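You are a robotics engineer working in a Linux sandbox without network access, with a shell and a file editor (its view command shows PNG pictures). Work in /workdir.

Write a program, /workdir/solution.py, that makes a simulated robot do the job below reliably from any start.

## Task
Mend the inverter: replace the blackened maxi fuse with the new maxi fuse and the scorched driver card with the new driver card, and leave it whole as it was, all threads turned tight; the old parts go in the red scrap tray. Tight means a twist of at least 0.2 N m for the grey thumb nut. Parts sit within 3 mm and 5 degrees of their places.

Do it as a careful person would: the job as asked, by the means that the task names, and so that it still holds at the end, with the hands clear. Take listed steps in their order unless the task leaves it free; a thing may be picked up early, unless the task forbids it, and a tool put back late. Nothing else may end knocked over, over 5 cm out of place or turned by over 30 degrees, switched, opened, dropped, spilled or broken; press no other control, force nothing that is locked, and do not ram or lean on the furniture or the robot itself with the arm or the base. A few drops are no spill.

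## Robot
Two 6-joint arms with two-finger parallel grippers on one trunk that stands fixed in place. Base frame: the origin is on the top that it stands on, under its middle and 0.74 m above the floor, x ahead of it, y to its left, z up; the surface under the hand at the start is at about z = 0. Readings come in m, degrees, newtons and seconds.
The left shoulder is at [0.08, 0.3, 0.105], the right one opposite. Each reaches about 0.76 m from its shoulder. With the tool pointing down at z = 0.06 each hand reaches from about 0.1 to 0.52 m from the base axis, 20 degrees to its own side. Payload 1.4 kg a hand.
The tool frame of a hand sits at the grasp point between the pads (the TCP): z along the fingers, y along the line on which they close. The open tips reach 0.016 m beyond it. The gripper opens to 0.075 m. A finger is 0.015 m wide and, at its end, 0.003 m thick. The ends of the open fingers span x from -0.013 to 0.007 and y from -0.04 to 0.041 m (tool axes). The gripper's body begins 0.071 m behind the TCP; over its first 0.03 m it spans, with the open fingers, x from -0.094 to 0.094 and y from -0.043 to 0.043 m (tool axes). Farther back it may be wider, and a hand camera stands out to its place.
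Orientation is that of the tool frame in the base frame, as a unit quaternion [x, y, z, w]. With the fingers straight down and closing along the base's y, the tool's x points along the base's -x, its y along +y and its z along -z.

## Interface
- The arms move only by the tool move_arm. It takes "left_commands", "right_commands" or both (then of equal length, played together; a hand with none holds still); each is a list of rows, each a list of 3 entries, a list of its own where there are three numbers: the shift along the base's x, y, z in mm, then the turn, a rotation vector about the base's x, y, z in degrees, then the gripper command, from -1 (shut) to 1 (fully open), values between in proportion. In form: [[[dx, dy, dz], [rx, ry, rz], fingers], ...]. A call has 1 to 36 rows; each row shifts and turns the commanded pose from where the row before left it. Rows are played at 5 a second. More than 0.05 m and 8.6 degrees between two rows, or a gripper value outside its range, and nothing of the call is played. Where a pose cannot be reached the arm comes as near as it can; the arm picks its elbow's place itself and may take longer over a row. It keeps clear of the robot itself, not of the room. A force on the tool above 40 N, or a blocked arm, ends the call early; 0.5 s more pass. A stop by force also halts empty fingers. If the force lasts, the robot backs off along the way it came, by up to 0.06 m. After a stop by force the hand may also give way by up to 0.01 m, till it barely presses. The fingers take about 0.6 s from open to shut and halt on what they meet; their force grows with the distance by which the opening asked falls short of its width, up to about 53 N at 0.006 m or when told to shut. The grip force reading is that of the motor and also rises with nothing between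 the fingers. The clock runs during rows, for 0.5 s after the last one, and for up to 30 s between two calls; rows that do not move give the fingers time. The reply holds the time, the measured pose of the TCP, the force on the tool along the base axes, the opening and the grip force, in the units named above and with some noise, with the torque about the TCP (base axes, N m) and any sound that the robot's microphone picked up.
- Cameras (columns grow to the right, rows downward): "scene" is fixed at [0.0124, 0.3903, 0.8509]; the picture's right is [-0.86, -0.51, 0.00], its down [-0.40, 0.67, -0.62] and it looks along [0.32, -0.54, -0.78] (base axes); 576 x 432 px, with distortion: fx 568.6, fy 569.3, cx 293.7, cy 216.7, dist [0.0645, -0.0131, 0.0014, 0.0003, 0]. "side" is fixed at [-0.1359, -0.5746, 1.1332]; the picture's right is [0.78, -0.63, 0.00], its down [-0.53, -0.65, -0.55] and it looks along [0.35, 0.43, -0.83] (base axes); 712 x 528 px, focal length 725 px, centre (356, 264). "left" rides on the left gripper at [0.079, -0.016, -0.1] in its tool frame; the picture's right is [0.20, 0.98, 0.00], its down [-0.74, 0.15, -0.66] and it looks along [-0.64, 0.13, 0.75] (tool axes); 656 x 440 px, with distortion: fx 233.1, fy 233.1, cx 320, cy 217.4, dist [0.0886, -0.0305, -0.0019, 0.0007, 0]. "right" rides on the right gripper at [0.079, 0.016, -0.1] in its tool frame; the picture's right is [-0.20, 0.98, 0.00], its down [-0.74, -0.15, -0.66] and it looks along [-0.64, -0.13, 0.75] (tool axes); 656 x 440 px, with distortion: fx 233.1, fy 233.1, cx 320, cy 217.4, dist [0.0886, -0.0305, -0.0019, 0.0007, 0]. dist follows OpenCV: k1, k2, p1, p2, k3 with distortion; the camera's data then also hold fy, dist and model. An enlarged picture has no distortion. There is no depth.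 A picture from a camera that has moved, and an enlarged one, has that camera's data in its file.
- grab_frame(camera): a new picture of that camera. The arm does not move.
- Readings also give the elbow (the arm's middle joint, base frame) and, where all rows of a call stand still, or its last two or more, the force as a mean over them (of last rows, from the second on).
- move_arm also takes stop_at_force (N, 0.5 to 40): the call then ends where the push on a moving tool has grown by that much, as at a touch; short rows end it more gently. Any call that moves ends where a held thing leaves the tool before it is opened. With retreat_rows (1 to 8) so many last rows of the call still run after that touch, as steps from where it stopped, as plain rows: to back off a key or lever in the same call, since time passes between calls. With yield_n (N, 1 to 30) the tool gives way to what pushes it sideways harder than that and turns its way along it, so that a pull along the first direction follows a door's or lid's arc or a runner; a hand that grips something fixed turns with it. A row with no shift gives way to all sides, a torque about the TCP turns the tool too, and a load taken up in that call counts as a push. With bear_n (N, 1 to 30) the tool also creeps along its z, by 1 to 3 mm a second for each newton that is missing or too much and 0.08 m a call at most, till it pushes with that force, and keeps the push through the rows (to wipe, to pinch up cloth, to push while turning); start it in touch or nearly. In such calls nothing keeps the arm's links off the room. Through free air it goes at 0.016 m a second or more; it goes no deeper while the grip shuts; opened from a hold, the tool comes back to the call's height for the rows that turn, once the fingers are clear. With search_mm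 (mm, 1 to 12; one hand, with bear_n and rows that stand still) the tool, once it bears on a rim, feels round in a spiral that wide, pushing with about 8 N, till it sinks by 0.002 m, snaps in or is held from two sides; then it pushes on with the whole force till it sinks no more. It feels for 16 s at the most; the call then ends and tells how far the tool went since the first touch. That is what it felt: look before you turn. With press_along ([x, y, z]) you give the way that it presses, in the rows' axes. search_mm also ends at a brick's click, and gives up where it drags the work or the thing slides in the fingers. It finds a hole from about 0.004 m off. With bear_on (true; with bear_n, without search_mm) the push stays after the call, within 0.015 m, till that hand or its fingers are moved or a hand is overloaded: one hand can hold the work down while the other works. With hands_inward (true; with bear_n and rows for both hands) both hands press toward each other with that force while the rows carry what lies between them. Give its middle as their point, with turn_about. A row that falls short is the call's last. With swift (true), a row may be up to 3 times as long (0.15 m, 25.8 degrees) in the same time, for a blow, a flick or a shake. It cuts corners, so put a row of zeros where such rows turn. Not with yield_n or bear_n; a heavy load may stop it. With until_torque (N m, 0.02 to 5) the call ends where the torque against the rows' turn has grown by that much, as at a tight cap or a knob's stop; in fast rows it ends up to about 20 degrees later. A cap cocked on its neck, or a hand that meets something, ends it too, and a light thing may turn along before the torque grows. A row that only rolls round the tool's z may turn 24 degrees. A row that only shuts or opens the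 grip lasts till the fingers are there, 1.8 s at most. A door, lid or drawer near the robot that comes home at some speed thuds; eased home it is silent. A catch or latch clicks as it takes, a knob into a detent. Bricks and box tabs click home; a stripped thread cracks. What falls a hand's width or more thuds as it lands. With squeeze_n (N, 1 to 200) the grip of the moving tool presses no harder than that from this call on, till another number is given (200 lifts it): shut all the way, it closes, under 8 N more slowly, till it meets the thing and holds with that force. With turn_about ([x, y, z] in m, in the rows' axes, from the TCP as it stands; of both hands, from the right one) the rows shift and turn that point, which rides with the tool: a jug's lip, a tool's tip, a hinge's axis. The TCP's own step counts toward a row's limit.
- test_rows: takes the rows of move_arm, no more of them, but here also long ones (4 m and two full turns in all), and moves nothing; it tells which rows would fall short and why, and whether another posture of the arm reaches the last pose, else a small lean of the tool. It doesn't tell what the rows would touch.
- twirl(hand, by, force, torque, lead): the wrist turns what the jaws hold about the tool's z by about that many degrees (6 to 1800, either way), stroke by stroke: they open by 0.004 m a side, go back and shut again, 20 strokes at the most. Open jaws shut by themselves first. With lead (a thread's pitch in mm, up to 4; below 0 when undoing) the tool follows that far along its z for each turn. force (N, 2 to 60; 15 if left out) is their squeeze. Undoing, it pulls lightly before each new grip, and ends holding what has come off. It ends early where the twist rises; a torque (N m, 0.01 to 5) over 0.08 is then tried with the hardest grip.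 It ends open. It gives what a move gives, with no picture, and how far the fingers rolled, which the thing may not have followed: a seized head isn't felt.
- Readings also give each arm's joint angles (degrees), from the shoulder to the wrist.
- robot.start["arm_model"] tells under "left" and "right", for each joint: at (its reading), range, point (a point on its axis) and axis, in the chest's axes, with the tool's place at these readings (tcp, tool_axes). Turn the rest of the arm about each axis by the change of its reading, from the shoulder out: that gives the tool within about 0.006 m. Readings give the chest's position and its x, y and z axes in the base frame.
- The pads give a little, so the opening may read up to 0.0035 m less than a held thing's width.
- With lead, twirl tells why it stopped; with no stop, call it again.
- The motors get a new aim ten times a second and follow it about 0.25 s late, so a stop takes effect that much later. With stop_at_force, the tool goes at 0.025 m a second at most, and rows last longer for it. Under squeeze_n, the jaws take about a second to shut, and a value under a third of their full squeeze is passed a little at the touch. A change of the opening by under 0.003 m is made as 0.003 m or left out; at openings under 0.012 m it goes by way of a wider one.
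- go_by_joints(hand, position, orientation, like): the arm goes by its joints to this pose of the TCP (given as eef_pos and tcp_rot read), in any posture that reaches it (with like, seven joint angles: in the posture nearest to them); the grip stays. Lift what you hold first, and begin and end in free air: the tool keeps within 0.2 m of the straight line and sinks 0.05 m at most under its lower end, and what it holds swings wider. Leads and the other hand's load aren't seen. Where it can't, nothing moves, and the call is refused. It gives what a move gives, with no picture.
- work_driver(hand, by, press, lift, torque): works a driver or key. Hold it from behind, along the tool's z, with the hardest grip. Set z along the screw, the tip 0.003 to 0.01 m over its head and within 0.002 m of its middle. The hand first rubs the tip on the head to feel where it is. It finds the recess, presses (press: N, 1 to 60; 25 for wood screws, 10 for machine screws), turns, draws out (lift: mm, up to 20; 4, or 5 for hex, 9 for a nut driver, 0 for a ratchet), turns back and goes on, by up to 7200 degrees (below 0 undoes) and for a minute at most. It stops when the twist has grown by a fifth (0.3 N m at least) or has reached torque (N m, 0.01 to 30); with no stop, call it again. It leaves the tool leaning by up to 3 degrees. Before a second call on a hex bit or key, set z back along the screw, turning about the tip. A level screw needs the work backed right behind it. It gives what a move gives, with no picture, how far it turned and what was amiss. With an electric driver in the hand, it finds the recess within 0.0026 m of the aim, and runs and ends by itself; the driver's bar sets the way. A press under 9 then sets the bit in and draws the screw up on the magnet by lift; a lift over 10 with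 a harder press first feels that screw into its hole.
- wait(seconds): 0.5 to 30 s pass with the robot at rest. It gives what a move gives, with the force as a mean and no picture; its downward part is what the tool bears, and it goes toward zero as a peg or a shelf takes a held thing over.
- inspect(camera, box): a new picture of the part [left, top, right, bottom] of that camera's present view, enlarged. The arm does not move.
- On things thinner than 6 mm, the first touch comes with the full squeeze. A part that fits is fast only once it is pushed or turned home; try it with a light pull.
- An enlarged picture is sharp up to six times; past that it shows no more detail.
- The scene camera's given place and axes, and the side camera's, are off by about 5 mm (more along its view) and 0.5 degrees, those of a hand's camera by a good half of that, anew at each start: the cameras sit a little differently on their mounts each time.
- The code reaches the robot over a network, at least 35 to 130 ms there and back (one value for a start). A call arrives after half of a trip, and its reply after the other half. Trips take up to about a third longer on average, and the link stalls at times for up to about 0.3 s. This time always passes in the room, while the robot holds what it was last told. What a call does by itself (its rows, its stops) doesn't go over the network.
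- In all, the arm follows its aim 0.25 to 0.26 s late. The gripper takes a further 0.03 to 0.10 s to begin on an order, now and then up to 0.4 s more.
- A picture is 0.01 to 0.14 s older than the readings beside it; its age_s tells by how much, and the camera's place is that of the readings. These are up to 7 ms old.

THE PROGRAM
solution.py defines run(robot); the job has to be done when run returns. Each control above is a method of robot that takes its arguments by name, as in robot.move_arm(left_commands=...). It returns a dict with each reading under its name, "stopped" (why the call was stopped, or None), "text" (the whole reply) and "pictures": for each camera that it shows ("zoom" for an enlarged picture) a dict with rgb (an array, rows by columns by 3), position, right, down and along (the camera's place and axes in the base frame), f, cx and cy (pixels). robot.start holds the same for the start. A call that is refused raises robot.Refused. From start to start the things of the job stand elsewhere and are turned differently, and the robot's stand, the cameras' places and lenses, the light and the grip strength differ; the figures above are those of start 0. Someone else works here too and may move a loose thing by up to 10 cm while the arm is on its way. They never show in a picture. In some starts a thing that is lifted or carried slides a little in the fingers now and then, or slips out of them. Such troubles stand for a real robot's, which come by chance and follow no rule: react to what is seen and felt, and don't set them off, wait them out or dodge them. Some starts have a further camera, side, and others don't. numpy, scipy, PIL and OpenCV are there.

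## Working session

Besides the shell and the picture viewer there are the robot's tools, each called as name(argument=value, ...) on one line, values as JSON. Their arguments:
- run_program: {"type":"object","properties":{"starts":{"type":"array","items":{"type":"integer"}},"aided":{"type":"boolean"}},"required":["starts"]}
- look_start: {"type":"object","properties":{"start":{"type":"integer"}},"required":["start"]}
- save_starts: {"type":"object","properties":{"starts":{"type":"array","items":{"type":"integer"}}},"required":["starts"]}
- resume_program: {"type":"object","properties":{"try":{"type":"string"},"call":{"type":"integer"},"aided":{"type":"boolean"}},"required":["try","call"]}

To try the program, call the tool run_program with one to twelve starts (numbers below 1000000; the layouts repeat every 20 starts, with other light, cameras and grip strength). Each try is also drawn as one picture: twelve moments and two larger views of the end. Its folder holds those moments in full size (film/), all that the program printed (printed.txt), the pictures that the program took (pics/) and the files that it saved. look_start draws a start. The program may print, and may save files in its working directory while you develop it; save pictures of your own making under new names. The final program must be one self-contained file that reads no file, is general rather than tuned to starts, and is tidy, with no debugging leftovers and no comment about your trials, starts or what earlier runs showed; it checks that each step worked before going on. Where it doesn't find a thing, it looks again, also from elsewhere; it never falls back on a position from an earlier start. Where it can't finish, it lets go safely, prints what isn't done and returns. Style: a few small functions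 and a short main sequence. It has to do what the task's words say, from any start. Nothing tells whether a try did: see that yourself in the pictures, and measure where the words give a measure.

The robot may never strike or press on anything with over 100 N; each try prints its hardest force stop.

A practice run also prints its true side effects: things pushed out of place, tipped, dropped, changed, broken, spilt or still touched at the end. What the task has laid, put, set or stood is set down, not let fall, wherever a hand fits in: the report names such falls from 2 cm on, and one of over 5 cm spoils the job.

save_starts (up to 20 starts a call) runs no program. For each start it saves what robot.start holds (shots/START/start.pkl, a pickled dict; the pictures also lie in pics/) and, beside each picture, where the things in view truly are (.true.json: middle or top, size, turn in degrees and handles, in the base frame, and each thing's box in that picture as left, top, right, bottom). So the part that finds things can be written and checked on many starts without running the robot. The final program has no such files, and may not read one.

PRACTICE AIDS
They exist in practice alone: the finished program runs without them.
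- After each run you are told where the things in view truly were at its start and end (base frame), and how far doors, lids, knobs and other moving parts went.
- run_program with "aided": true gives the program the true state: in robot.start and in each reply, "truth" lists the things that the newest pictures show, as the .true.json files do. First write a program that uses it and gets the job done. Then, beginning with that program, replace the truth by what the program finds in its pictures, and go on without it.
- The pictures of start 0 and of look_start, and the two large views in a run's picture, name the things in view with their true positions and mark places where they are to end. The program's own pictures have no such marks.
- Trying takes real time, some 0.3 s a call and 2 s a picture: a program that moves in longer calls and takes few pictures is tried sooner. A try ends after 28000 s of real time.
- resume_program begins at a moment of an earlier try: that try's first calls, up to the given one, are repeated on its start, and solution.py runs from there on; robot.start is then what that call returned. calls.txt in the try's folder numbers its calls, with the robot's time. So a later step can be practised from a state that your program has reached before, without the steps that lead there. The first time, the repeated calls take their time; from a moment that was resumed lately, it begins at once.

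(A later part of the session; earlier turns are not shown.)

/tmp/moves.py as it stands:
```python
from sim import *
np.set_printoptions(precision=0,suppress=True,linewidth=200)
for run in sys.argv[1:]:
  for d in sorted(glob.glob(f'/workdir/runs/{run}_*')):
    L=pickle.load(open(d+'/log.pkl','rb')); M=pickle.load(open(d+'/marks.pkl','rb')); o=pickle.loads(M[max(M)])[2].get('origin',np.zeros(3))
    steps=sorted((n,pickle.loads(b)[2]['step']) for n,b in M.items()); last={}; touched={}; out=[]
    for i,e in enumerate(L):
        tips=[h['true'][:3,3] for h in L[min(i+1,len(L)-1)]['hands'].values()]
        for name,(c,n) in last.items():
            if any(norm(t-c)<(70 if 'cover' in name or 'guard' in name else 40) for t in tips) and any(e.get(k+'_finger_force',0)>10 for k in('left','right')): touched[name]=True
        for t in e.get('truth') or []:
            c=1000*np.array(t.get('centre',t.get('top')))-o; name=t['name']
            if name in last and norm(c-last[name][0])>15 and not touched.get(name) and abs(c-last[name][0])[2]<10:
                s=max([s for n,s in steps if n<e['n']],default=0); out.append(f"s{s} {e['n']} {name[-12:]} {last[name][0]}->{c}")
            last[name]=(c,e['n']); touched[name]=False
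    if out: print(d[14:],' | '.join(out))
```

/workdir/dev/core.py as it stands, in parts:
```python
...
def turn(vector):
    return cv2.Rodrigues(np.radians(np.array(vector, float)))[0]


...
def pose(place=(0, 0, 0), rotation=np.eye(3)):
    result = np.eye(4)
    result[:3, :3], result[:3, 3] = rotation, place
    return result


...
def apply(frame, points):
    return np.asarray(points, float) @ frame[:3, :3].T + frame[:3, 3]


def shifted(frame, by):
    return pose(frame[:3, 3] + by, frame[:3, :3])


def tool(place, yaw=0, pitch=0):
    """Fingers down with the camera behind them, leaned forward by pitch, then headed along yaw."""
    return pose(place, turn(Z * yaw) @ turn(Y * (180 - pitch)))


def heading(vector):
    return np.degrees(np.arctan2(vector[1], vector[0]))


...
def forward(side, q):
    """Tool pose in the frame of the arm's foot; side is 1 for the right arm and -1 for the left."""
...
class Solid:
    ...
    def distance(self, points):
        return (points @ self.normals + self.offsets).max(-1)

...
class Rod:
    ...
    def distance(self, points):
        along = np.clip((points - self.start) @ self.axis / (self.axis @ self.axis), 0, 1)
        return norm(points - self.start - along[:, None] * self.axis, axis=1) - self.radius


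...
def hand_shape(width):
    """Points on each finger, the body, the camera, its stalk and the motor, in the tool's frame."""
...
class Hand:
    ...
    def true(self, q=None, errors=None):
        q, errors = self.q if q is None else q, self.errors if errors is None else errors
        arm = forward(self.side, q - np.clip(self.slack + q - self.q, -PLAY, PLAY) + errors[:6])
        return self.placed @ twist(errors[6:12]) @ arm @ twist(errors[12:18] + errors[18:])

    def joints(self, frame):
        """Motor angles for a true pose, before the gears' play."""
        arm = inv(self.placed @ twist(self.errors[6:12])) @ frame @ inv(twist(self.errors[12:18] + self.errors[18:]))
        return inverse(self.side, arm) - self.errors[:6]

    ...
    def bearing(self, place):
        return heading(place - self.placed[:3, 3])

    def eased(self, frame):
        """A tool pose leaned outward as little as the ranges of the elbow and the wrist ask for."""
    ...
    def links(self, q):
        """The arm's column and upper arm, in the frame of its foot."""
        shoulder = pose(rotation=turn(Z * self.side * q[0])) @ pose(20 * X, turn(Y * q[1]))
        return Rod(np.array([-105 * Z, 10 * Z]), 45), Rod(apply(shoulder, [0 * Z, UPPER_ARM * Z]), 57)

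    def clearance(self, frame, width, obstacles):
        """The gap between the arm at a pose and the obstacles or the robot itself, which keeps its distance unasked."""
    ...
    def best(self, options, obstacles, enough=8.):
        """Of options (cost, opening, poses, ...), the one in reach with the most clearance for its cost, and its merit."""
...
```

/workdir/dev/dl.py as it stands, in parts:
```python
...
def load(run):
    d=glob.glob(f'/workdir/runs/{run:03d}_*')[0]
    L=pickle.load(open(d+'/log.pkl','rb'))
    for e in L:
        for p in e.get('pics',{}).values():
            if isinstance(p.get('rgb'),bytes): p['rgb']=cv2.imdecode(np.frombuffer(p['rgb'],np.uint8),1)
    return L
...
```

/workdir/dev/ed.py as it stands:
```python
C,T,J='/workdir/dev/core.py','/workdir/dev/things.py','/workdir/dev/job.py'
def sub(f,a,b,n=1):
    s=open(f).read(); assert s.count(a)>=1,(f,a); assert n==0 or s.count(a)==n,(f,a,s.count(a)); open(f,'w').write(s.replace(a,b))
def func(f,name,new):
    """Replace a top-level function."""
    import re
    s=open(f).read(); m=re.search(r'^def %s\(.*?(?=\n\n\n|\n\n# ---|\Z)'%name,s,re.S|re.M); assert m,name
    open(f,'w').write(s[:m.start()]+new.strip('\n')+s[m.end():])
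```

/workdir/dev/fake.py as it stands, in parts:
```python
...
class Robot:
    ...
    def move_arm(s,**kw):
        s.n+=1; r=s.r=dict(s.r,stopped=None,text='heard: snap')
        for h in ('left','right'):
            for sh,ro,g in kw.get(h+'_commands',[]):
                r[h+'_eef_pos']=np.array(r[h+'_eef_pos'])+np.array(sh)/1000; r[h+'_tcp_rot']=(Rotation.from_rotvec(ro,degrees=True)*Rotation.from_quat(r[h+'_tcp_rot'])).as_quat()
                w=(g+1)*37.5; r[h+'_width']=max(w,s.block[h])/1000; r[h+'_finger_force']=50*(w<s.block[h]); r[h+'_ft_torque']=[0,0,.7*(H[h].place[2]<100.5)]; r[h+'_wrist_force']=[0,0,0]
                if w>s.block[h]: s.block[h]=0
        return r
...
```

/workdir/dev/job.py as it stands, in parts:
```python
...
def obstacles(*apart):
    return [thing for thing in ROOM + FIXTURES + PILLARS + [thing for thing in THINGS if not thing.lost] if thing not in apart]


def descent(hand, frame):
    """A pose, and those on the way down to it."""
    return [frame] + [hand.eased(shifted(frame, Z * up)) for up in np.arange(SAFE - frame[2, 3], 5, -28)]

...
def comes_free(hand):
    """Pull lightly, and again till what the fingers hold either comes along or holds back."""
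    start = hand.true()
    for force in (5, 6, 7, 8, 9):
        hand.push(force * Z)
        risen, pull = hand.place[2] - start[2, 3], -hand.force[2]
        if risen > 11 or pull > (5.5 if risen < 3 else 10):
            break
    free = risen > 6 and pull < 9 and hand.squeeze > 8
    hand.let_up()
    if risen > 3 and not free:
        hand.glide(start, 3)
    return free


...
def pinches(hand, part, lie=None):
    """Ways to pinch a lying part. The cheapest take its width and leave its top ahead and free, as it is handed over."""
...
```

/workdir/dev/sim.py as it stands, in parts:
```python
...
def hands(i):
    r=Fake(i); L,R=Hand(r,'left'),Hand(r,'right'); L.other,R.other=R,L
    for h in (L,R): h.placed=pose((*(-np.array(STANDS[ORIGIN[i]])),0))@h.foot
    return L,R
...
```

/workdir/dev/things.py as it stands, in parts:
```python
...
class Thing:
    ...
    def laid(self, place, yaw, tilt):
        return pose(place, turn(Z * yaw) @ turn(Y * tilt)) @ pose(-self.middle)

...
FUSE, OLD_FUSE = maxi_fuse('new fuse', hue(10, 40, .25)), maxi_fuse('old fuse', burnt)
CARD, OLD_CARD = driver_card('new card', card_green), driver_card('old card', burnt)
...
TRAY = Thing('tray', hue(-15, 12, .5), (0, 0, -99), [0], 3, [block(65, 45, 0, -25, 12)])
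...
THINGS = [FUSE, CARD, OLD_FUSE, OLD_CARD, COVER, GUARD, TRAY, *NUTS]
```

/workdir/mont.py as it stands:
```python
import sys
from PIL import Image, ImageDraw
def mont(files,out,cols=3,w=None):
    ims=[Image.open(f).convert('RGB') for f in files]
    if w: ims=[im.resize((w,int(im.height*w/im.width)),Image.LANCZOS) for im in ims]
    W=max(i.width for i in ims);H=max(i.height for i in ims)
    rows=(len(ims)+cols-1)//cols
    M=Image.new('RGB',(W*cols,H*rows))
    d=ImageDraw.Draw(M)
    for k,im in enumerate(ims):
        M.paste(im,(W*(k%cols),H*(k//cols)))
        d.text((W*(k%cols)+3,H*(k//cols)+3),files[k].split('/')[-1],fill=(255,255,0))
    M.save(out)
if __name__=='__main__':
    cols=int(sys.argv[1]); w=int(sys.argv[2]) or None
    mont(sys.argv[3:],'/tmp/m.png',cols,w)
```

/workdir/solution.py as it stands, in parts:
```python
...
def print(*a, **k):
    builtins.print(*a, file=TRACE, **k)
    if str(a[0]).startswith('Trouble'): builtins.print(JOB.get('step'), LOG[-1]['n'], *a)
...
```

```bash
cd /workdir && cat dev/dbg.py | head -120; cat runs/040_start209/printed.txt | head -30; sed -n 290,312p runs/040_start209/calls.txt | cut -c1-260
```

```text
# ---- development only
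import pickle, time, builtins, traceback, glob
np.set_printoptions(precision=1, suppress=True, linewidth=220)
LOG = []; HANDS = {}; MARKS = {}; JOB = {}; DEPTH = [0]
TRACE = open('trace.txt', 'w', buffering=1)
def print(*a, **k):
    builtins.print(*a, file=TRACE, **k)
    if str(a[0]).startswith('Trouble'): builtins.print(JOB.get('step'), LOG[-1]['n'], *a)
def say(*a): builtins.print(*a); print(*a)
class Spy:
    def __init__(s, robot):
        s._r = robot; s.start = robot.start; s.Refused = robot.Refused; s.n = 0; s.tag = ''; s.last = robot.start
    def __getattr__(s, name):
        def call(**kw):
            try: r = getattr(s._r, name)(**kw)
            except s.Refused as ex: s.n += 1; print(s.n, 'REFUSED', name, str(ex)[:200]); raise
            s.n += 1
            if 'time' in r: s.last = r
            e = {k: v for k, v in r.items() if k != 'pictures'}
            e['pics'] = {c: dict(p, rgb=cv2.imencode('.png', p['rgb'])[1].tobytes()) for c, p in r.get('pictures', {}).items()}
            e.update(call=name, kw=kw, n=s.n, tag=s.tag, hands={k: dict(true=h.true(), mount=h.mount, q=h.q, width=h.width, command=h.command, band=h.band, gains=h.gains) for k, h in HANDS.items()})
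            x = [l for l in r.get('text', '').split('\n') if l and not l.startswith(('time', 'left_', 'right_', 'chest', 'stops so far', 'hardest')) and 'allow a turn' not in l]
            if x and name not in ('grab_frame', 'inspect'): print(s.n, '!!', name, ' | '.join(x)[:260])
            LOG.append(e)
            return r
        return call
def show(h, note='', target=None):
    T = h.true(); s = f'{h.robot.n} {note} {h.name[0]} p{T[:3,3]}'
    if target is not None: s += f' e{(T[:3,3]-target[:3,3])}{angles(T[:3,:3]@target[:3,:3].T)}'
    print(s, 'F', h.force, 'lag', h.command - h.q, 'w %.1f' % h.width, h.squeeze)
def thing(robot, name): return [t for t in robot.last.get('truth', []) if name in t['name']]
def truth(robot, name):
    name = {'fuse': 'new maxi', 'card': 'new driver'}.get(name, name)
    return [np.round(1000 * np.array(t.get('centre', t.get('top'))) - JOB['origin'], 1).tolist() + [t['yaw'], t.get('tilt')] for t in thing(robot, name)]
def traced(cls, name, after):
    f = getattr(cls, name)
    def g(s, *a, **k):
        DEPTH[0] += 1
        try: r = f(s, *a, **k)
        finally: DEPTH[0] -= 1
        after(s, r, *a, **k); return r
    setattr(cls, name, g)
traced(Hand, '__init__', lambda h, r, *a: HANDS.update({h.name: h}))
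traced(Hand, 'locate', lambda h, r: print(h.robot.n, 'fix', h.name[0], h.count, h.surprise))
traced(Hand, 'calibrate', lambda h, r: print(h.robot.n, 'cal', r, h.cal.round(2).tolist()))
traced(Hand, 'settle', lambda h, r, f, *a, **k: show(h, f'settle {r}', h.eased(f)))
traced(Hand, 'glide', lambda h, r, f, *a, **k: DEPTH[0] or show(h, 'glide', h.eased(f)))
traced(Hand, 'travel', lambda h, r, f, *a, **k: show(h, 'travel', h.eased(f)))
traced(Hand, 'push', lambda h, r, f, *a, **k: show(h, f'push {np.array(f)}'))
traced(Hand, 'jaws', lambda h, r, w: show(h, f'jaws {w:.0f}'))
traced(Hand, 'best', lambda h, r, *a, **k: setattr(h, 'gap', (r[1] + r[0][0], r[0][0]) if r[0] else (0, 0)))
traced(Hand, 'choose', lambda h, r, *a, **k: print('chose gap %.1f cost %.1f' % h.gap, r[0], 'yaw %.0f pitch %.0f' % (heading(r[1][0][:3, 1]) - 90, np.degrees(np.arcsin(-r[1][0][2, 0]))), r[1][0][:3, 3], r[2:] if len(r) > 2 and np.ndim(r[2]) < 2 else ''))
def _seen(t, r, picture, f, *a, **k):
    if DEPTH[0]: return
    LOG[-1]['seen'] = ((THINGS + list(SOCKETS.values())).index(t), r[0], picture.frame, r[1], f); f = f if np.ndim(f) == 2 else pose(f)
    print(LOG[-1]['n'], 'seen', t.name, '%.2f' % r[1], untwist(r[0]), 'change', apply(r[0], t.middle) - apply(f, t.middle), angles(r[0][:3, :3] @ f[:3, :3].T))
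traced(Thing, 'track', _seen); traced(Thing, 'lying', _seen)
def state():
    ix = lambda t: None if t is None else THINGS.index(t)
    return pickle.dumps(({k: {a: (ix(b) if a == 'load' else b) for a, b in h.__dict__.items() if a not in ('robot', 'lens', 'reply', 'other')} for k, h in HANDS.items()},
                         [{a: b for a, b in t.__dict__.items() if a in ('frame', 'lost')} for t in THINGS], JOB))
def mark(robot, label=''):
    MARKS[robot.n] = state(); print('==== mark', robot.n, label, 't=%.0f' % robot.last['time'])
def marked(name):
    f = globals()[name]
    def g(h, *a):
        JOB['time'] = h.robot.last['time']; mark(h.robot, name); return f(h, *a)
    globals()[name] = g
for _n in ('plug', 'hand_over', 'discard', 'start_thread', 'tighten'): marked(_n)
def dump(robot):
    MARKS[robot.n] = state(); pickle.dump(LOG, open('log.pkl', 'wb')); pickle.dump(MARKS, open('marks.pkl', 'wb'))
def load_state(robot):
    """Find the mark that matches the resumed moment."""
    t = robot.start['time']; qs = {k: Hand(robot, k).q for k in ('left', 'right')}; found = []
    for d in sorted(glob.glob('/workdir/runs/*/marks.pkl'), reverse=True):
        for n, blob in pickle.load(open(d, 'rb')).items():
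            try: hs, ths, job = pickle.loads(blob)
            except ValueError: continue
            if len(hs) == 2 and 'step' in job and job['step'] is not None and 'q' in hs['left']:
                found.append((max(abs(h['q'] - qs[k]).max() for k, h in hs.items()) + abs(job.get('time', 0) - t) / 20, d, n, hs, ths, job))
    miss, d, n, hs, ths, job = min(found, key=lambda f: f[0])
    say('resumed', d[14:], n, 'miss %.2f' % miss, 'time', t, job['time']); return n, hs, ths, job
def resume(robot):
    n, hs, ths, job = load_state(robot); robot.n = n; JOB.update(job)
    for k in hs:
        h = Hand.__new__(Hand); h.aim, h.barred, h.gains = [], [], np.ones(3); h.__dict__.update(hs[k]); h.robot = robot; HANDS[k] = h
        h.load = None if h.load is None else THINGS[h.load]
        h.lens = Picture(robot._r.grab_frame(camera=k)['pictures'][k]); robot.n += 1; h.read(robot.start)
    HANDS['left'].other, HANDS['right'].other = HANDS['right'], HANDS['left']
    return ths
def develop(robot, last=99, extra=None):
    robot = Spy(robot)
    try:
        if robot.start['time'] > 1:
            robot.start = dict(robot.start); pics = {}
            for c in ('left', 'right', 'scene'): pics[c] = robot._r.grab_frame(camera=c)['pictures'][c]
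            robot.start['pictures'] = pics
            ths = resume(robot); robot.n += 3; L, R = HANDS['left'], HANDS['right']; steps = plan(L, R)
            for t, d in zip(THINGS, ths): t.frame = d['frame']; t.lost = d.get('lost', False)
            if 'v' not in JOB: JOB['step'] += 1; JOB['v'] = 2
        else:
            L, R = Hand(robot, 'left'), Hand(robot, 'right'); L.other, R.other = R, L; steps = plan(L, R); JOB['step'] = 0; JOB['v'] = 2
        for k in range(JOB['step'], min(last, len(steps))):
            JOB['step'] = k; JOB['time'] = robot.last['time']; mark(robot, f'step {k} {steps[k][0]}')
            if not attempt((L, R), *steps[k][1:]): raise Failed('gave up')
            JOB['step'] = k + 1; o = inv(L.base)[:3, 3]; JOB['origin'] = np.array([np.round((o[0] - 25) / 50) * 50 + 25, np.round(o[1] / 50) * 50, 0])
        JOB['time'] = robot.last['time']; mark(robot, 'end')
        if extra: extra(robot, L, R)
        elif last > 50: finish(L); finish(R)
        say('done', robot.n, robot.last['time'], 'cpu %.0f' % time.process_time())
    except Exception as ex:
        print(traceback.format_exc()); say('FAILED step', JOB.get('step'), 'call', robot.n, repr(ex)[:200])
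    finally: JOB['time'] = robot.last['time']; dump(robot)
Trouble: the left arm was stopped on its way.
Trouble: the left arm was stopped on its way.
Trouble: the left arm was stopped on its way.
Trouble: the nut has slipped from the fingers.
Trouble: the fingers have missed a nut.
Trouble: the nut is not to be seen.
Trouble: the nut is not to be seen.
Trouble: the nut is not to be seen.
Trouble: the nut is not to be seen.
Trouble: the nut is not to be seen.
Trouble: the nut is not to be seen.
Trouble: the nut is not to be seen.
Not done: take a nut off, take the cover off, take the guard off, scrap the old fuse, fit the new fuse, scrap the old card, fit the new card, put the guard back, put the cover back, screw a nut on, screw a nut on, screw a nut on, screw a nut on.
290 455.6 s move_arm
291 458.9 s move_arm
292 460.0 s move_arm
293 461.2 s move_arm
294 462.4 s move_arm
295 463.6 s move_arm
296 464.8 s move_arm
297 466.0 s move_arm
298 467.2 s move_arm
299 470.4 s move_arm
300 471.6 s move_arm
301 472.8 s move_arm
302 473.9 s move_arm
303 475.1 s move_arm
304 476.3 s move_arm
305 477.3 s move_arm
306 478.1 s move_arm
307 479.3 s move_arm
308 480.6 s move_arm
309 483.2 s move_arm
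310 485.6 s move_arm
311 485.7 s grab_frame
312 485.8 s inspect
```

```bash
cd /workdir && cat > dev/r_t209.py <<'EOF'
import numpy as np
def run(robot):
    def say(tag, r):
        ch = [t for t in r.get('truth', []) if 'chassis' in t['name'] or 'cover' in t['name']]
        print(tag, np.round(1000 * np.array(r['left_eef_pos']), 1), r['left_wrist_force'], r['left_width'], r.get('stopped'))
    say('start', robot.start)
    g = 21 / 37.5 - 1
    def go(dz, n=1):
        return robot.move_arm(left_commands=[[[0, 0, dz / n], [0, 0, 0], g]] * n + [[[0, 0, 0], [0, 0, 0], g]] * 2)
    for k in range(8): say('down', go(-2.5))
    for k in range(14): say('up', go(3))
    for k in range(6): say('down', go(-3))
EOF
cp solution.py /tmp/sol_dev_before.py; cp dev/r_t209.py solution.py; ls runs/040_start213; cat runs/040_start213/printed.txt | head -20; ls runs/040_start213/pics | tail -30; sed -n 1,130p dev/core.py
```

```text
calls.txt
film
film.png
pics
printed.txt
solution.py
Trouble: the fingers have missed the new card.
Trouble: the right hand has no room.
Trouble: the right hand has no room.
Trouble: the right hand has no room.
Trouble: the right hand has no room.
Trouble: the right hand has no room.
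Trouble: the right hand has no room.
Trouble: the right hand has no room.
Not done: fit the new card, put the guard back, put the cover back, screw a nut on, screw a nut on, screw a nut on, screw a nut on.
728_right.json
728_right.png
732_right.json
732_right.png
733_zoom.json
733_zoom.png
740_right.json
740_right.png
741_zoom.json
741_zoom.png
749_right.json
749_right.png
750_zoom.json
750_zoom.png
757_right.json
757_right.png
758_zoom.json
758_zoom.png
765_right.json
765_right.png
766_zoom.json
766_zoom.png
773_right.json
773_right.png
774_zoom.json
774_zoom.png
781_right.json
781_right.png
782_zoom.json
782_zoom.png
import contextlib
import functools
import itertools

import cv2
import numpy as np
from scipy.optimize import least_squares
from scipy.spatial import ConvexHull
from scipy.spatial.transform import Rotation

# ---------------------------------------------------------------- geometry (mm, degrees)

X, Y, Z = np.eye(3)


def turn(vector):
    return cv2.Rodrigues(np.radians(np.array(vector, float)))[0]


def angles(rotation):
    return np.degrees(Rotation.from_matrix(rotation).as_rotvec())


def pose(place=(0, 0, 0), rotation=np.eye(3)):
    result = np.eye(4)
    result[:3, :3], result[:3, 3] = rotation, place
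    return result


def twist(six):
    return pose(six[:3], turn(six[3:]))


def untwist(frame):
    return np.r_[frame[:3, 3], angles(frame[:3, :3])]


def inv(frame):
    return pose(-frame[:3, :3].T @ frame[:3, 3], frame[:3, :3].T)


def apply(frame, points):
    return np.asarray(points, float) @ frame[:3, :3].T + frame[:3, 3]


def shifted(frame, by):
    return pose(frame[:3, 3] + by, frame[:3, :3])


def tool(place, yaw=0, pitch=0):
    """Fingers down with the camera behind them, leaned forward by pitch, then headed along yaw."""
    return pose(place, turn(Z * yaw) @ turn(Y * (180 - pitch)))


def heading(vector):
    return np.degrees(np.arctan2(vector[1], vector[0]))


def slant(frame):
    return np.degrees(np.arccos(np.clip(frame[2, 2], -1, 1)))


def wrap(angle, period=360):
    return (angle + period / 2) % period - period / 2


norm = np.linalg.norm

# ---------------------------------------------------------------- the arm's kinematics

LOW = np.array([-148, -88, 27, -88, 2, -118.])  # the elbow keeps well short of straight
HIGH = np.array([173, 118, 175, 88, 178, 118.])
UPPER_ARM, FOREARM, WRIST, TOOL = 264., np.array([245., 0, 60]), 74., np.array([44, 0, 166.4])
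DEAD_BAND = np.outer([-1, 1], [.38, .8, .65, .52, .6, .6])
PLAY = np.array([.17, .04, .03, .06, .1, .14])
STIFFNESS = np.radians([80, 80, 80, 10, 10, 10])
SAFE = 138
APEX = np.array([7., 0, 13])


def forward(side, q):
    """Tool pose in the frame of the arm's foot; side is 1 for the right arm and -1 for the left."""
    rotation = turn(Z * side * q[0])
    place = rotation @ (20 * X)
    for pitch, link in ((q[1], UPPER_ARM * Z), (q[2] - 90, FOREARM), (q[3], WRIST * X)):
        rotation = rotation @ turn(Y * pitch)
        place = place + rotation @ link
    rotation = rotation @ turn(Z * side * (90 - q[4])) @ turn(X * side * q[5]) @ turn(Y * 90)
    return pose(place + rotation @ TOOL, rotation)


def inverse(side, frame):
    """Joint angles for a tool pose; beyond the arm's length the elbow is put outside its range."""
    wrist = apply(frame, -TOOL)
    yaw = heading(wrist)
    local = turn(-Z * yaw) @ frame[:3, :3]
    pitch = np.degrees(np.arctan2(-local[2, 2], local[0, 2]))
    bend = np.degrees(np.arcsin(np.clip(local[1, 2], -1, 1)))
    joint = np.array([norm(wrist[:2]) - 20, 0, wrist[2]]) - turn(Y * pitch) @ (WRIST * X)
    cosine = (UPPER_ARM ** 2 + joint @ joint - FOREARM @ FOREARM) / (2 * UPPER_ARM * norm(joint))
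    shoulder = np.degrees(np.arctan2(joint[0], joint[2]) - np.arccos(np.clip(cosine, -1, 1)))
    fore = joint - turn(Y * shoulder) @ (UPPER_ARM * Z)
    slope = np.degrees(np.arctan2(FOREARM[2], FOREARM[0]) - np.arctan2(fore[2], fore[0]))
    rest = (turn(Y * pitch) @ turn(Z * bend)).T @ local
    elbow = slope - shoulder + 90 - 1000 * max(0, abs(cosine) - 1)
    return np.array([side * yaw, shoulder, elbow, wrap(pitch - slope), 90 - side * bend, side * heading(rest[1:, 1])])


def margin(q):
    return min((q - LOW).min(), (HIGH - q).min())

# ---------------------------------------------------------------- pictures


class Picture:
    def __init__(self, data, gains=1):
        self.rgb = np.float32(data['rgb'] * gains)
        self.size = np.array(self.rgb.shape[1::-1])
        self.focal = np.array([data['f'], data.get('fy', data['f'])])
        self.centre = np.array([data['cx'], data['cy']])
        self.dist = np.array(data.get('dist', np.zeros(5)), float)
        axes = Rotation.from_matrix(np.array([data['right'], data['down'], data['along']]).T)
        self.frame = pose(1000 * np.array(data['position']), axes.as_matrix())

    def pixels(self, local):
        depth = np.maximum(local[..., 2], 1e-3)
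        x, y = np.clip(local[..., 0] / depth, -3, 3), np.clip(local[..., 1] / depth, -3, 3)
        k1, k2, p1, p2 = self.dist[:4]
        r = np.minimum(x * x + y * y, 3)
        k = 1 + k1 * r + k2 * r * r
```

resume_program(try="040_start209", call=304)

```text
start 209: the program ran to its end; ended at 510 s after 28 calls; force stops 0; side effects: inv nut is still touched; picture: runs/042_start209/film.png
truly, at the start (base frame, m): inverter guard middle [0.325, 0.1, 0.069], turned -90.0 degrees; inverter cover middle [0.325, 0.1, 0.067], turned -90.0 degrees; new maxi fuse middle [0.076, -0.03, 0.005], turned 4.0 degrees; new driver card middle [0.211, -0.163, 0.012], turned 99.0 degrees; grey thumb nut middle [0.274, 0.186, 0.088], turned -90.0 degrees; grey thumb nut middle [0.376, 0.186, 0.088], turned -90.0 degrees; grey thumb nut middle [0.273, 0.014, 0.088], turned -90.0 degrees; grey thumb nut middle [0.376, 0.014, 0.088], turned -90.0 degrees; inv scrap top [0.383, -0.087, 0.012], turned -41.0 degrees; inverter chassis middle [0.325, 0.106, 0.048], turned -90.0 degrees; repair kit board middle [0.375, 0.1, 0.011], turned -90.0 degrees; red scrap tray middle [0.383, -0.087, 0.021], turned -41.0 degrees; inverter leaflet middle [0.643, 0.1, 0.133], turned -90.0 degrees
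truly, at the end (base frame, m): inverter guard middle [0.329, 0.105, 0.078], turned -89.0 degrees; inverter cover middle [0.329, 0.104, 0.076], turned -89.0 degrees; new maxi fuse middle [0.076, -0.03, 0.005], turned 4.0 degrees; new driver card middle [0.211, -0.163, 0.011], turned 99.0 degrees; grey thumb nut middle [0.442, 0.182, 0.017], turned -108.0 degrees; grey thumb nut middle [0.476, 0.156, 0.017], turned -123.0 degrees; grey thumb nut middle [0.281, 0.02, 0.113], turned 137.0 degrees; grey thumb nut middle [0.383, 0.021, 0.103], turned -89.0 degrees; inv scrap top [0.383, -0.087, 0.012], turned -41.0 degrees; inverter chassis middle [0.328, 0.109, 0.056], turned -89.0 degrees; repair kit board middle [0.375, 0.1, 0.011], turned -90.0 degrees; red scrap tray middle [0.383, -0.087, 0.021], turned -41.0 degrees; inverter leaflet middle [0.643, 0.1, 0.133], turned -90.0 degrees
start [268.9   8.6 116.9] [2.9, -4.1, -7.9] 0.0249 None
down [269.1   8.4 116.9] [2.7, -5.5, -6.0] 0.0249 None
down [269.5   7.9 116.6] [3.3, -6.9, -4.0] 0.0249 None
down [269.5   7.6 115.7] [3.0, -7.8, -3.3] 0.0249 None
down [269.    6.9 113.2] [4.0, -7.5, -3.2] 0.0249 None
down [268.7   6.4 112.3] [3.1, -6.5, -2.4] 0.0249 None
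down [268.2   6.3 111.7] [2.5, -6.9, -2.4] 0.0249 None
down [267.9   6.3 111.3] [2.7, -6.6, -0.5] 0.0249 None
down [267.8   6.4 111.2] [3.1, -5.9, -0.1] 0.0249 None
up [267.7   6.6 111.3] [0.2, -2.3, -3.3] 0.0249 None
up [267.6   7.1 111.3] [0.5, -1.7, -7.4] 0.0249 None
up [267.5   7.4 111.5] [-1.7, -0.2, -7.9] 0.0249 None
up [267.3   7.8 111.8] [-2.1, 0.7, -9.4] 0.0249 None
up [267.2   8.9 114.3] [-2.4, 4.1, -11.0] 0.0249 None
up [267.7  10.1 117.5] [-3.9, 3.3, -10.7] 0.0249 None
up [268.1  11.3 119.7] [-3.4, 3.2, -12.7] 0.0249 None
up [269.2  12.9 123.9] [-3.5, 4.0, -12.2] 0.0249 None
up [269.1  13.7 126.2] [-3.5, 6.1, -12.7] 0.0249 None
up [269.7  15.3 130.8] [-3.5, 5.7, -13.0] 0.0249 None
up [269.5  16.2 132.6] [-4.0, 6.1, -13.0] 0.0249 None
up [269.2  18.1 136. ] [-4.2, 7.6, -14.2] 0.0249 None
up [270.2  19.6 139.1] [-5.6, 8.4, -14.8] 0.0249 None
up [271.   19.9 140.6] [-4.0, 7.8, -14.5] 0.0249 None
down [271.2  19.5 140.7] [-1.5, 4.1, -10.7] 0.0249 None
down [271.5  19.1 140.5] [-0.7, 2.0, -8.7] 0.0249 None
down [272.3  18.6 140.2] [2.1, -0.9, -4.7] 0.0249 None
down [272.8  15.8 137.2] [4.2, -3.2, -3.8] 0.0249 None
down [272.9  14.1 134.3] [2.3, -2.9, -4.1] 0.0249 None
down [273.   12.  130.7] [3.7, -4.4, -2.5] 0.0249 None
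```

```bash
cd /workdir && cp /tmp/sol_dev_before.py solution.py; cat /tmp/cf.py; python3 /tmp/cf.py | cut -c1-220 | tail -60
```

```text
import glob,re,numpy as np,collections
rows=[]
for d in sorted(glob.glob('/workdir/runs/03[789]_*/trace.txt')+glob.glob('/workdir/runs/041_*/trace.txt')):
    step=None; seq=[]; prevz=None; z0=None
    def flush():
        if seq: rows.append((d.split('/')[3],step,n,z0,list(seq))); seq.clear()
    for l in open(d):
        m=re.match(r'==== mark \d+ step (\d+)',l)
        if m: flush(); step=int(m[1])
        m=re.match(r'(\d+) push \[-?0\. +-?0\. +([5-9])\.\] . p\[([^\]]*)\] F \[([^\]]*)\]',l)
        if m:
            if m[2]=='5': flush(); z0=prevz
            n=int(m[1]); seq.append((float(m[3].split()[2]),-float(m[4].split()[2])))
        else:
            flush()
        m=re.search(r' p\[([^\]]*)\]',l)
        if m: prevz=float(m[1].split()[2])
import pickle; pickle.dump(rows,open('/tmp/cf.pkl','wb'))
print(len(rows))
for name,steps in (('off',range(2,6)),('plug',(9,11)),('on',range(14,18))):
    H=collections.Counter()
    for r in rows:
        if r[1] in steps:
            z,p=r[4][-1]; H[(min(int((z-r[3])//3)*3,15),int(p))]+=1
    print(name,'rows: rise since the last traced pose; columns: pull')
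    for rise in sorted({k[0] for k in H}): print('%3d'%rise,' '.join('%d:%d'%(p,H[rise,p]) for p in range(-2,16) if H[rise,p]))
637
off rows: rise since the last traced pose; columns: pull
 -3 9:1
  0 0:1 1:1 2:3 3:3 4:2 5:32 6:64 7:38 8:19 9:8 10:5 11:2 12:2 13:3
  3 2:1 4:2 6:3 10:1 11:1 12:1 13:1
  6 1:2 3:1
  9 1:1 2:4 3:7 4:1
 12 0:1 1:2 2:9 3:23 4:3
 15 0:3 1:4 2:38 3:58 4:6
plug rows: rise since the last traced pose; columns: pull
  0 6:2 7:2 8:4 9:1 11:1
  3 5:5 6:5 7:19 8:17 9:11 10:5 11:1
  6 6:1 8:2 9:2 10:1
 15 2:5 3:4
on rows: rise since the last traced pose; columns: pull
 -6 6:1 8:1
 -3 5:2 6:10 7:20 8:16 9:8 10:7 11:1
  0 5:8 6:15 7:14 8:16 9:14 10:9 11:7 12:3 13:1 14:1
  9 2:1 3:5 4:3
 12 2:2 3:12 4:6
 15 2:4 3:3 4:2
```

```bash
cd /workdir && ls runs/040_start213/pics | tail -60 | head -32 | grep png | tr '\n' ' '; python3 mont.py 3 520 runs/040_start213/pics/728_right.png runs/040_start213/pics/733_zoom.png runs/040_start213/pics/740_right.png runs/040_start213/pics/741_zoom.png runs/040_start213/pics/781_right.png runs/040_start213/pics/782_zoom.png
```

```text
665_left.png 668_left.png 676_right.png 678_right.png 696_right.png 697_zoom.png 701_right.png 702_zoom.png 710_right.png 711_zoom.png 712_zoom.png 715_right.png 716_zoom.png 726_right.png 727_zoom.png 728_right.png 
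```

View /tmp/m.png

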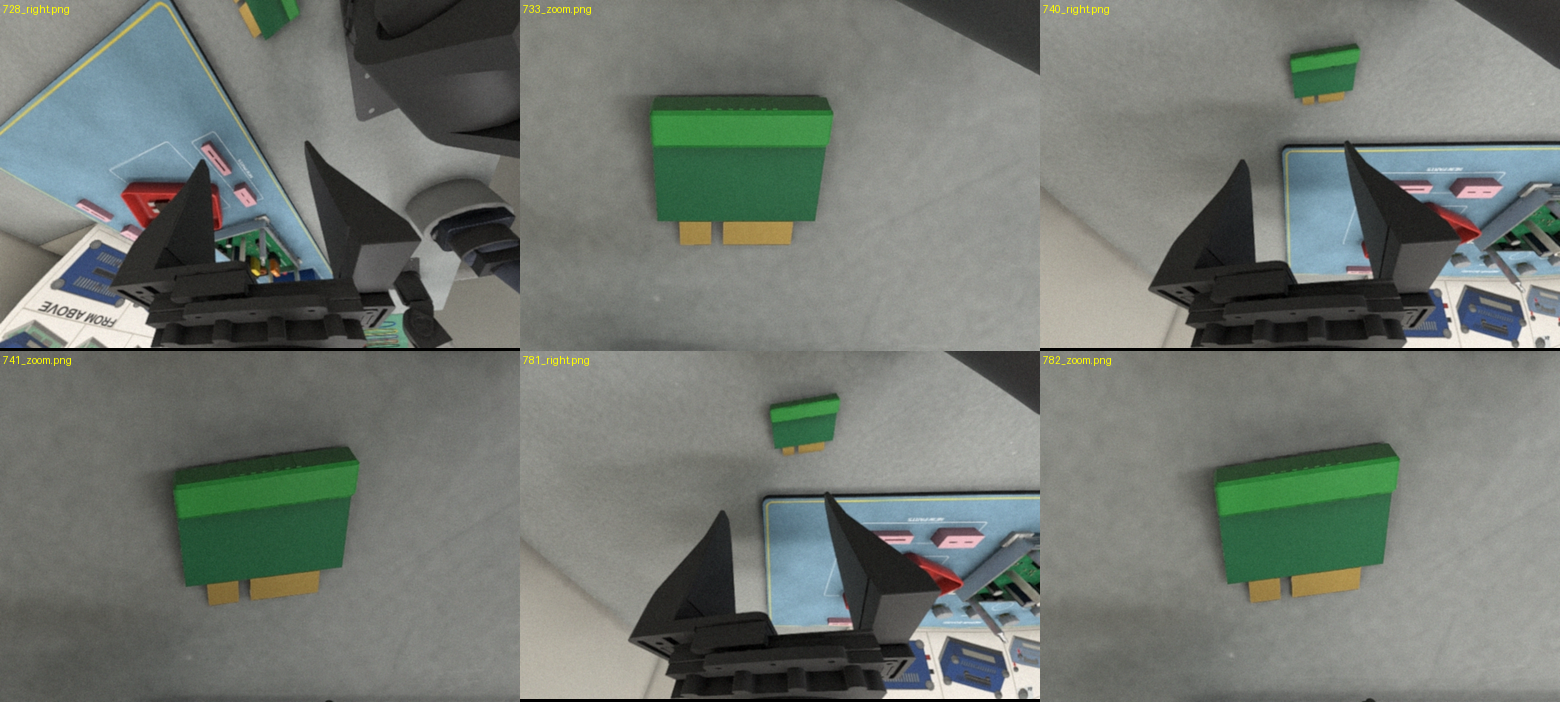

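```bash
cd /workdir && export PYTHONPATH=$PYTHONPATH:/workdir/dev && cat dev/sim.py && python3 - <<'EOF'
from ed import *
sub(J, "free = risen > 6 and pull < 9 and hand.squeeze > 8", "free = risen > 6 and pull < 6 and hand.squeeze > 8")
EOF
cat runs/040_start213/pics/781_right.json | head -c 900; ls /tmp/*.py | tr '\n' ' '
```

```text
from off import *
exec(open('/workdir/dev/things.py').read()); exec(open('/workdir/dev/job.py').read())
class Fake:
    def __init__(s,i): s.start=shot(i)[0]
STANDS={0:(325,0),1:(325,-50),2:(325,100),3:(325,250),5:(325,50),8:(275,100),19:(275,0)}
ORIGIN={0:0,12:0,13:0,1:1,2:2,4:2,6:2,9:2,3:3,5:5,7:5,10:5,11:5,15:5,16:5,17:5,18:5,8:8,14:8,19:19}
def hands(i):
    r=Fake(i); L,R=Hand(r,'left'),Hand(r,'right'); L.other,R.other=R,L
    for h in (L,R): h.placed=pose((*(-np.array(STANDS[ORIGIN[i]])),0))@h.foot
    return L,R
def restore(run,n):
    """Hands and things as they were at a mark."""
    hs,ths,job=pickle.loads(pickle.load(open(glob.glob(f'/workdir/runs/{run}*')[0]+'/marks.pkl','rb'))[n]); H={}
    for k in hs:
        h=Hand.__new__(Hand); h.aim,h.barred=[],[]; h.__dict__.update(hs[k]); h.load=None if h.load is None else THINGS[h.load]; H[k]=h
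    H['left'].other,H['right'].other=H['right'],H['left']
    for t,d in zip(THINGS,ths): t.frame=d['frame']; t.lost=d.get('lost',False)
    return H['left'],H['right']
{"position": [0.1021, -0.3854, 0.1711], "right": [-0.0859, 0.9954, -0.0422], "down": [0.719, 0.0913, 0.689], "along": [0.6897, 0.0289, -0.7236], "f": 233.1, "cx": 320.0, "cy": 217.4, "fy": 233.1, "dist": [0.0886, -0.0305, -0.0019, 0.0007, 0], "model": "radial", "age_s": 0.018}/tmp/a.py /tmp/arms.py /tmp/b.py /tmp/c.py /tmp/cf.py /tmp/ch.py /tmp/ch2.py /tmp/core_033.py /tmp/core_034.py /tmp/core_035.py /tmp/core_037.py /tmp/core_038.py /tmp/core_040.py /tmp/cs.py /tmp/d.py /tmp/drops.py /tmp/e.py /tmp/e1.py /tmp/e2.py /tmp/e3.py /tmp/el.py /tmp/f1.py /tmp/f102.py /tmp/f2.py /tmp/final_036.py /tmp/fk.py /tmp/h1.py /tmp/h2.py /tmp/h3.py /tmp/h4.py /tmp/heldset.py /tmp/ho.py /tmp/hs.py /tmp/hv.py /tmp/ins.py /tmp/job_029.py /tmp/job_033.py /tmp/job_034.py /tmp/job_035.py /tmp/job_037.py /tmp/job_038.py /tmp/job_040.py /tmp/job_pre034.py /tmp/k.py /tmp/k2.py /tmp/l3.py /tmp/l4.py /tmp/mn.py /tmp/moves.py /tmp/mv.py /tmp/mv2.py /tmp/nutset.py /tmp/nuttest.py /tmp/nv.py /tmp/old.py /tmp/p.py /tmp/ph.py /tmp/pl.py /tmp/pl2.py /tmp/rh.py /tmp/ring.py /tmp/seen.py /tmp/sol_dev_before.py /tmp/st.py /tmp/t1.py /tmp/t2.py /tmp/t3.py /tmp/t4.py /tmp/t5.py /tmp/t6.py /tmp/t7.py /tmp/t8.py /tmp/things_033.py /tmp/things_034.py /tmp/things_035.py /tmp/things_037.py /tmp/things_038.py /tmp/things_040.py /tmp/thr.py /tmp/tidy_038.py /tmp/tr.py /tmp/tw.py /tmp/v1.py /tmp/v2.py /tmp/v3.py /tmp/v4.py 
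```

```bash
cd /workdir && export PYTHONPATH=$PYTHONPATH:/workdir/dev && cat > /tmp/near.py <<'EOF'
from sim import *
import collections
L,R=hands(13)
for t in THINGS:
    if t in (TRAY,FUSE): t.lost=True
B=R.base
# the case itself
part=CARD
place=apply(B,(147,-348,0)); place[2]=part.height
for yaw in (0,180):
  for tilt in (-80,):
    part.frame=part.laid(place,yaw,tilt); print('top dir',part.frame[:3,2])
    rows=[]
    for cost,w,frames,width in pinches(R,part):
        g=frames[0]; q=R.joints(g)
        room=min(map(R.room,frames))
        read=apply(forward(R.side,q),np.vstack(hand_shape(75)))
        col,up=[l.distance(read).min() for l in R.links(q)]
        gap=min(R.clearance(f,w,obstacles(part)) for f in frames)
        rows.append((min(room-3,gap),room,gap,col,up,heading(g[:3,1])-90,np.degrees(np.arcsin(-g[2,0])),q.round()))
    for r in sorted(rows,key=lambda r:-r[0])[:8]: print(np.round(r[:7],1),r[7])
EOF
python3 /tmp/near.py
```

```text
top dir [-0.98  0.    0.17]
[-16.9   2.3 -16.9   6.  -16.9 -90.  -15. ] [-63. -12. 145.  61.  83.  26.]
[-19.6   3.2 -19.6   1.1 -15.8 -90.    0. ] [-54. -30. 150.  60.  90.  36.]
[ -24.2    0.6  -24.2    7.7  -16.2 -110.   -15. ] [-73. -17. 148.  61.  81.  36.]
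[-26.9   2.  -26.9  20.5 -26.9 -70.  -30. ] [-56.   9. 135.  66.  83.  12.]
[-30.5   0.6 -30.5  18.8 -19.7 -90.  -30. ] [-68.   5. 138.  64.  79.  19.]
[-31.6   2.1 -31.6 -10.  -31.6 -70.  -15. ] [-50. -12. 145.  62.  85.  20.]
[-31.7   0.2 -31.7   3.2 -17.9 -90.  -15. ] [-60. -16. 148.  62.  83.  29.]
[-31.8   5.  -31.8 -17.  -31.8 -70.   20. ] [-30. -53. 157.  61. 103.  39.]
top dir [ 0.98 -0.    0.17]
[  0.    3.    2.7  27.    3.2 -90.  -15. ] [-57. -10. 143.  60.  82.  32.]
[ -9.4   2.6  -9.4  22.6  -3.  -90.  -15. ] [-53. -13. 145.  60.  81.  36.]
[ -9.5   3.3  -9.5  21.1  -6.5 -90.    0. ] [-47. -26. 148.  58.  90.  43.]
[-11.3   2.6 -11.3  35.9 -10.4 -70.  -30. ] [-52.  11. 132.  66.  81.  16.]
[ -12.     2.6  -12.    19.1   -7.1 -110.   -15. ] [-65. -16. 147.  59.  79.  44.]
[-13.9   1.9 -13.9  33.6  -0.1 -90.  -30. ] [-62.   7. 136.  64.  77.  24.]
[-14.4   2.9 -14.4   9.  -14.4 -70.  -15. ] [-44.  -9. 142.  60.  84.  25.]
[-17.    3.3 -17.    4.5 -17.  -70.    0. ] [-36. -26. 148.  58.  90.  34.]
```

```bash
cd /workdir && export PYTHONPATH=$PYTHONPATH:/workdir/dev && cat > /tmp/near2.py <<'EOF'
from sim import *
import sys
L,R=hands(13)
for t in THINGS:
    if t in (TRAY,FUSE,CARD): t.lost=True
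B=R.base
def more(hand, part, lie=None, leans=(0,-12,12), pitches=(20,0,-15,-30)):
    lie, width = part.frame if lie is None else lie, part.size[1]
    def way(spot, sunk, yaw, pitch, lean=0):
        return descent(hand, tool(apply(lie, spot) - sunk * Z, heading(lie[:3, 2]) + yaw, pitch) @ pose(rotation=turn(X*lean)) @ pose((-3.5, 0, -16)))
    spots, length, sunk = ((17, 12, 6), 33.5, 3.5) if part in (FUSE, OLD_FUSE) else ((7,), 9, 1)
    for yaw, (rank, down), pitch in itertools.product((0, 180), enumerate(spots), (35, 26, 15, 0, -12, -22)):
        frames = way(-down * Z, 3.5, yaw, pitch)
        yield 0, width + 9, frames, width - .4
    for yaw, aside, pitch, lean in itertools.product((90, -90, 70, -70, 110, -110), (-8.3, 8.3), pitches, leans):
        yield 0, length + 14, way((0, aside, -length / 2), sunk, yaw, pitch, lean), length
part=CARD if sys.argv[1]=='c' else FUSE
for d in (60,75,90,105,120,135):
    out=[]
    for name,kw in (('now',dict(leans=(0,))),('lean12',{}),('lean20',dict(leans=(0,-10,10,-20,20),pitches=(20,0,-15,-30,-40)))):
        s=''
        for yaw in range(0,360,30):
            place=apply(B,(60+d*np.cos(-.3),-300+d*np.sin(-.3),0)); place[2]=part.height
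            part.frame=part.laid(place,yaw-17,part.tilts[0])
            s+='#' if R.best(more(R,part,**kw),obstacles(part),.01)[0] else '.'
        out.append(name+' '+s)
    print(d,*out)
EOF
(python3 /tmp/near2.py c > /tmp/n_c.txt &  python3 /tmp/near2.py f > /tmp/n_f.txt; wait); cat /tmp/n_c.txt /tmp/n_f.txt
python3 - <<'EOF'
import json,glob,numpy as np
for i in range(20):
    f=glob.glob(f'/workdir/shots/{i}/pics/*scene*.true.json')
    if not f: continue
    d=json.load(open(f[0])); d=d if isinstance(d,list) else d.get('things',d)
    out=[]
    for t in d:
        if 'new' in t['name'] or 'red scrap' in t['name']:
            p=1000*np.array(t.get('centre',t.get('middle',t.get('top')))); out.append('%s %s d=%.0f'%(t['name'][-4:],p.round()[:2],np.hypot(p[0]-60,p[1]+300)))
    print(i,*out)
EOF
```

```text
60 now ............ lean12 ............ lean20 ............
75 now ............ lean12 ............ lean20 ............
90 now ............ lean12 ............ lean20 ............
105 now .....###.... lean12 ....#####... lean20 ....#####...
120 now ..#########. lean12 .########### lean20 .###########
135 now ############ lean12 ############ lean20 ############
60 now ............ lean12 ............ lean20 ............
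75 now ............ lean12 ............ lean20 ............
90 now ............ lean12 ............ lean20 ............
105 now .#.........# lean12 .##.#...#.## lean20 .##.#.....##
120 now ######.##### lean12 ######.##### lean20 ######.#####
135 now ############ lean12 ############ lean20 ############
0 fuse [ 237. -144.] d=236 card [ 181. -296.] d=121 tray [ 395. -187.] d=354
1 fuse [ 290. -186.] d=257 card [ 261. -348.] d=207 tray [ 409. -252.] d=352
2 fuse [232. -64.] d=292 card [ 258. -218.] d=214 tray [381. -74.] d=393
3 fuse [140. 119.] d=427 card [116. -50.] d=256 tray [367.  74.] d=484
4 fuse [ 151. -108.] d=212 card [ 128. -208.] d=114 tray [349. -88.] d=358
5 fuse [123. -98.] d=212 card [ 234. -247.] d=182 tray [ 357. -165.] d=326
6 fuse [ 206. -112.] d=238 card [ 288. -212.] d=244 tray [ 357. -115.] d=350
7 fuse [118. -82.] d=226 card [ 315. -181.] d=281 tray [ 402. -156.] d=371
8 fuse [153. -56.] d=261 card [  18. -137.] d=168 tray [ 295. -104.] d=306
9 fuse [ 76. -30.] d=270 card [ 211. -163.] d=204 tray [383. -87.] d=387
10 fuse [ 287. -137.] d=279 card [ 190. -225.] d=150 tray [ 381. -144.] d=357
11 fuse [ 292. -115.] d=297 card [ 232. -176.] d=212 tray [ 408. -125.] d=390
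12 fuse [ 219. -121.] d=239 card [ 282. -303.] d=222 tray [ 357. -215.] d=309
13 fuse [ 141. -161.] d=161 card [ 199. -272.] d=142 tray [ 367. -193.] d=325
14 fuse [168. -57.] d=266 card [ 263. -146.] d=255 tray [ 355. -102.] d=355
15 fuse [ 185. -150.] d=195 card [ 225. -198.] d=194 tray [ 373. -132.] d=355
16 fuse [ 233. -125.] d=246 card [ 261. -286.] d=201 tray [ 413. -146.] d=385
17 fuse [ 162. -167.] d=168 card [ 235. -260.] d=180 tray [ 372. -139.] d=351
18 fuse [ 194. -133.] d=214 card [ 229. -237.] d=180 tray [ 357. -165.] d=326
19 fuse [  64. -123.] d=177 card [ 160. -229.] d=123 tray [ 338. -172.] d=306
```

```bash
cd /workdir && export PYTHONPATH=$PYTHONPATH:/workdir/dev && cat > /tmp/near3.py <<'EOF'
from sim import *
L,R=hands(13)
for t in THINGS:
    if t in (TRAY,FUSE,CARD): t.lost=True
B=R.base
# how near can the closed tips get, at any heading, pitch and lean?
for d in (50,65,80,95,110):
    place=apply(B,(60+d*np.cos(-.3),-300+d*np.sin(-.3),0)); place[2]=8
    rows=[]
    for turned,pitch,lean in itertools.product(range(-180,180,15),range(-50,51,10),range(-50,51,10)):
        g=tool(place,R.bearing(place)+turned,pitch)@pose(rotation=turn(X*lean))@pose((-3.5,0,-16))
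        room=R.room(g)
        if room>3:
            gap=R.clearance(g,4,obstacles())
            if gap>0:
                out=turn(Z*R.bearing(place))@X
                ups=[R.eased(shifted(g,Z*u)) for u in (30,60,90,115)]
                rows.append((gap,room,turned,pitch,lean,[round(min(R.room(f)-3,R.clearance(f,4,obstacles()))) for f in ups],R.joints(g).round()))
    print(d,len(rows))
    for r in sorted(rows,key=lambda r:-min(r[0],r[1])-min(r[5]))[:5]: print('  ',np.round(r[:5],1),r[5],r[6])
EOF
python3 /tmp/near3.py; python3 /tmp/moves.py 2>&1 | tail -40 | cut -c1-200
```

```text
50 1
   [  0.2  15.5  15.  -20.  -50. ] [-5, -17, -56, -61] [-51.  20. 138.  72.  70. -49.]
65 19
   [  5.   16.4  30.  -20.  -40. ] [2, -8, -11, -15] [-32.  14. 136.  72.  75. -44.]
   [  5.   16.4 -30.  -20.   40. ] [2, -8, -11, -15] [ -2.  14. 136.  72. 105.  44.]
   [  5.7  15.5 -45.  -20.   40. ] [-5, -17, -21, -15] [-12.  15. 135.  73. 102.  47.]
   [  5.7  15.5  45.  -20.  -40. ] [-5, -17, -21, -15] [-22.  15. 135.  73.  78. -47.]
   [  2.2  18.4 -45.  -20.   30. ] [-7, -18, -22, -18] [-19.   7. 138.  70.  99.  41.]
80 113
   [  5.7  15.5 -30.  -20.   40. ] [5, 0, -2, -5] [ -3.  17. 132.  72. 106.  43.]
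   [  5.7  15.5  30.  -20.  -40. ] [5, 0, -2, -5] [-31.  17. 132.  72.  74. -43.]
   [ 10.1  17.8 -45.  -20.   30. ] [5, -7, -11, -7] [-19.  10. 135.  70.  99.  41.]
   [ 10.1  17.8  45.  -20.  -30. ] [5, -7, -11, -7] [-16.  10. 135.  70.  81. -41.]
   [ 10.5  15.2 -45.  -10.   40. ] [1, -10, -12, -6] [ -8.  12. 134.  73. 106.  56.]
95 225
   [ 11.2  18.6 -45.  -10.   30. ] [8, 0, -1, -1] [-14.   5. 134.  69. 103.  49.]
   [ 11.2  18.6  45.  -10.  -30. ] [8, 0, -1, -1] [-20.   5. 134.  69.  77. -49.]
   [ 10.1  17.1 -45.  -20.   30. ] [7, 0, 0, -1] [-19.  13. 131.  71.  99.  41.]
   [ 10.1  17.1  45.  -20.  -30. ] [7, 0, 0, -1] [-16.  13. 131.  71.  81. -41.]
   [ 10.5  14.5 -45.  -10.   40. ] [4, 0, -1, -2] [ -9.  14. 130.  74. 106.  55.]
110 323
   [ 13.3  23.9 -45.    0.   20. ] [12, 5, 0, 0] [-14.  -8. 139.  64. 103.  50.]
   [ 13.3  23.9  45.    0.  -20. ] [12, 5, 0, 0] [-20.  -8. 139.  64.  77. -50.]
   [ 12.5  15.7 -90.    0.   30. ] [5, 0, 0, 0] [-30.   3. 134.  72.  97.  78.]
   [ 12.5  17.7 -60.    0.   30. ] [7, 0, 0, 0] [-16.   3. 133.  70. 104.  65.]
   [ 12.5  17.7  60.    0.  -30. ] [7, 0, 0, 0] [-18.   3. 133.  70.  76. -65.]
```

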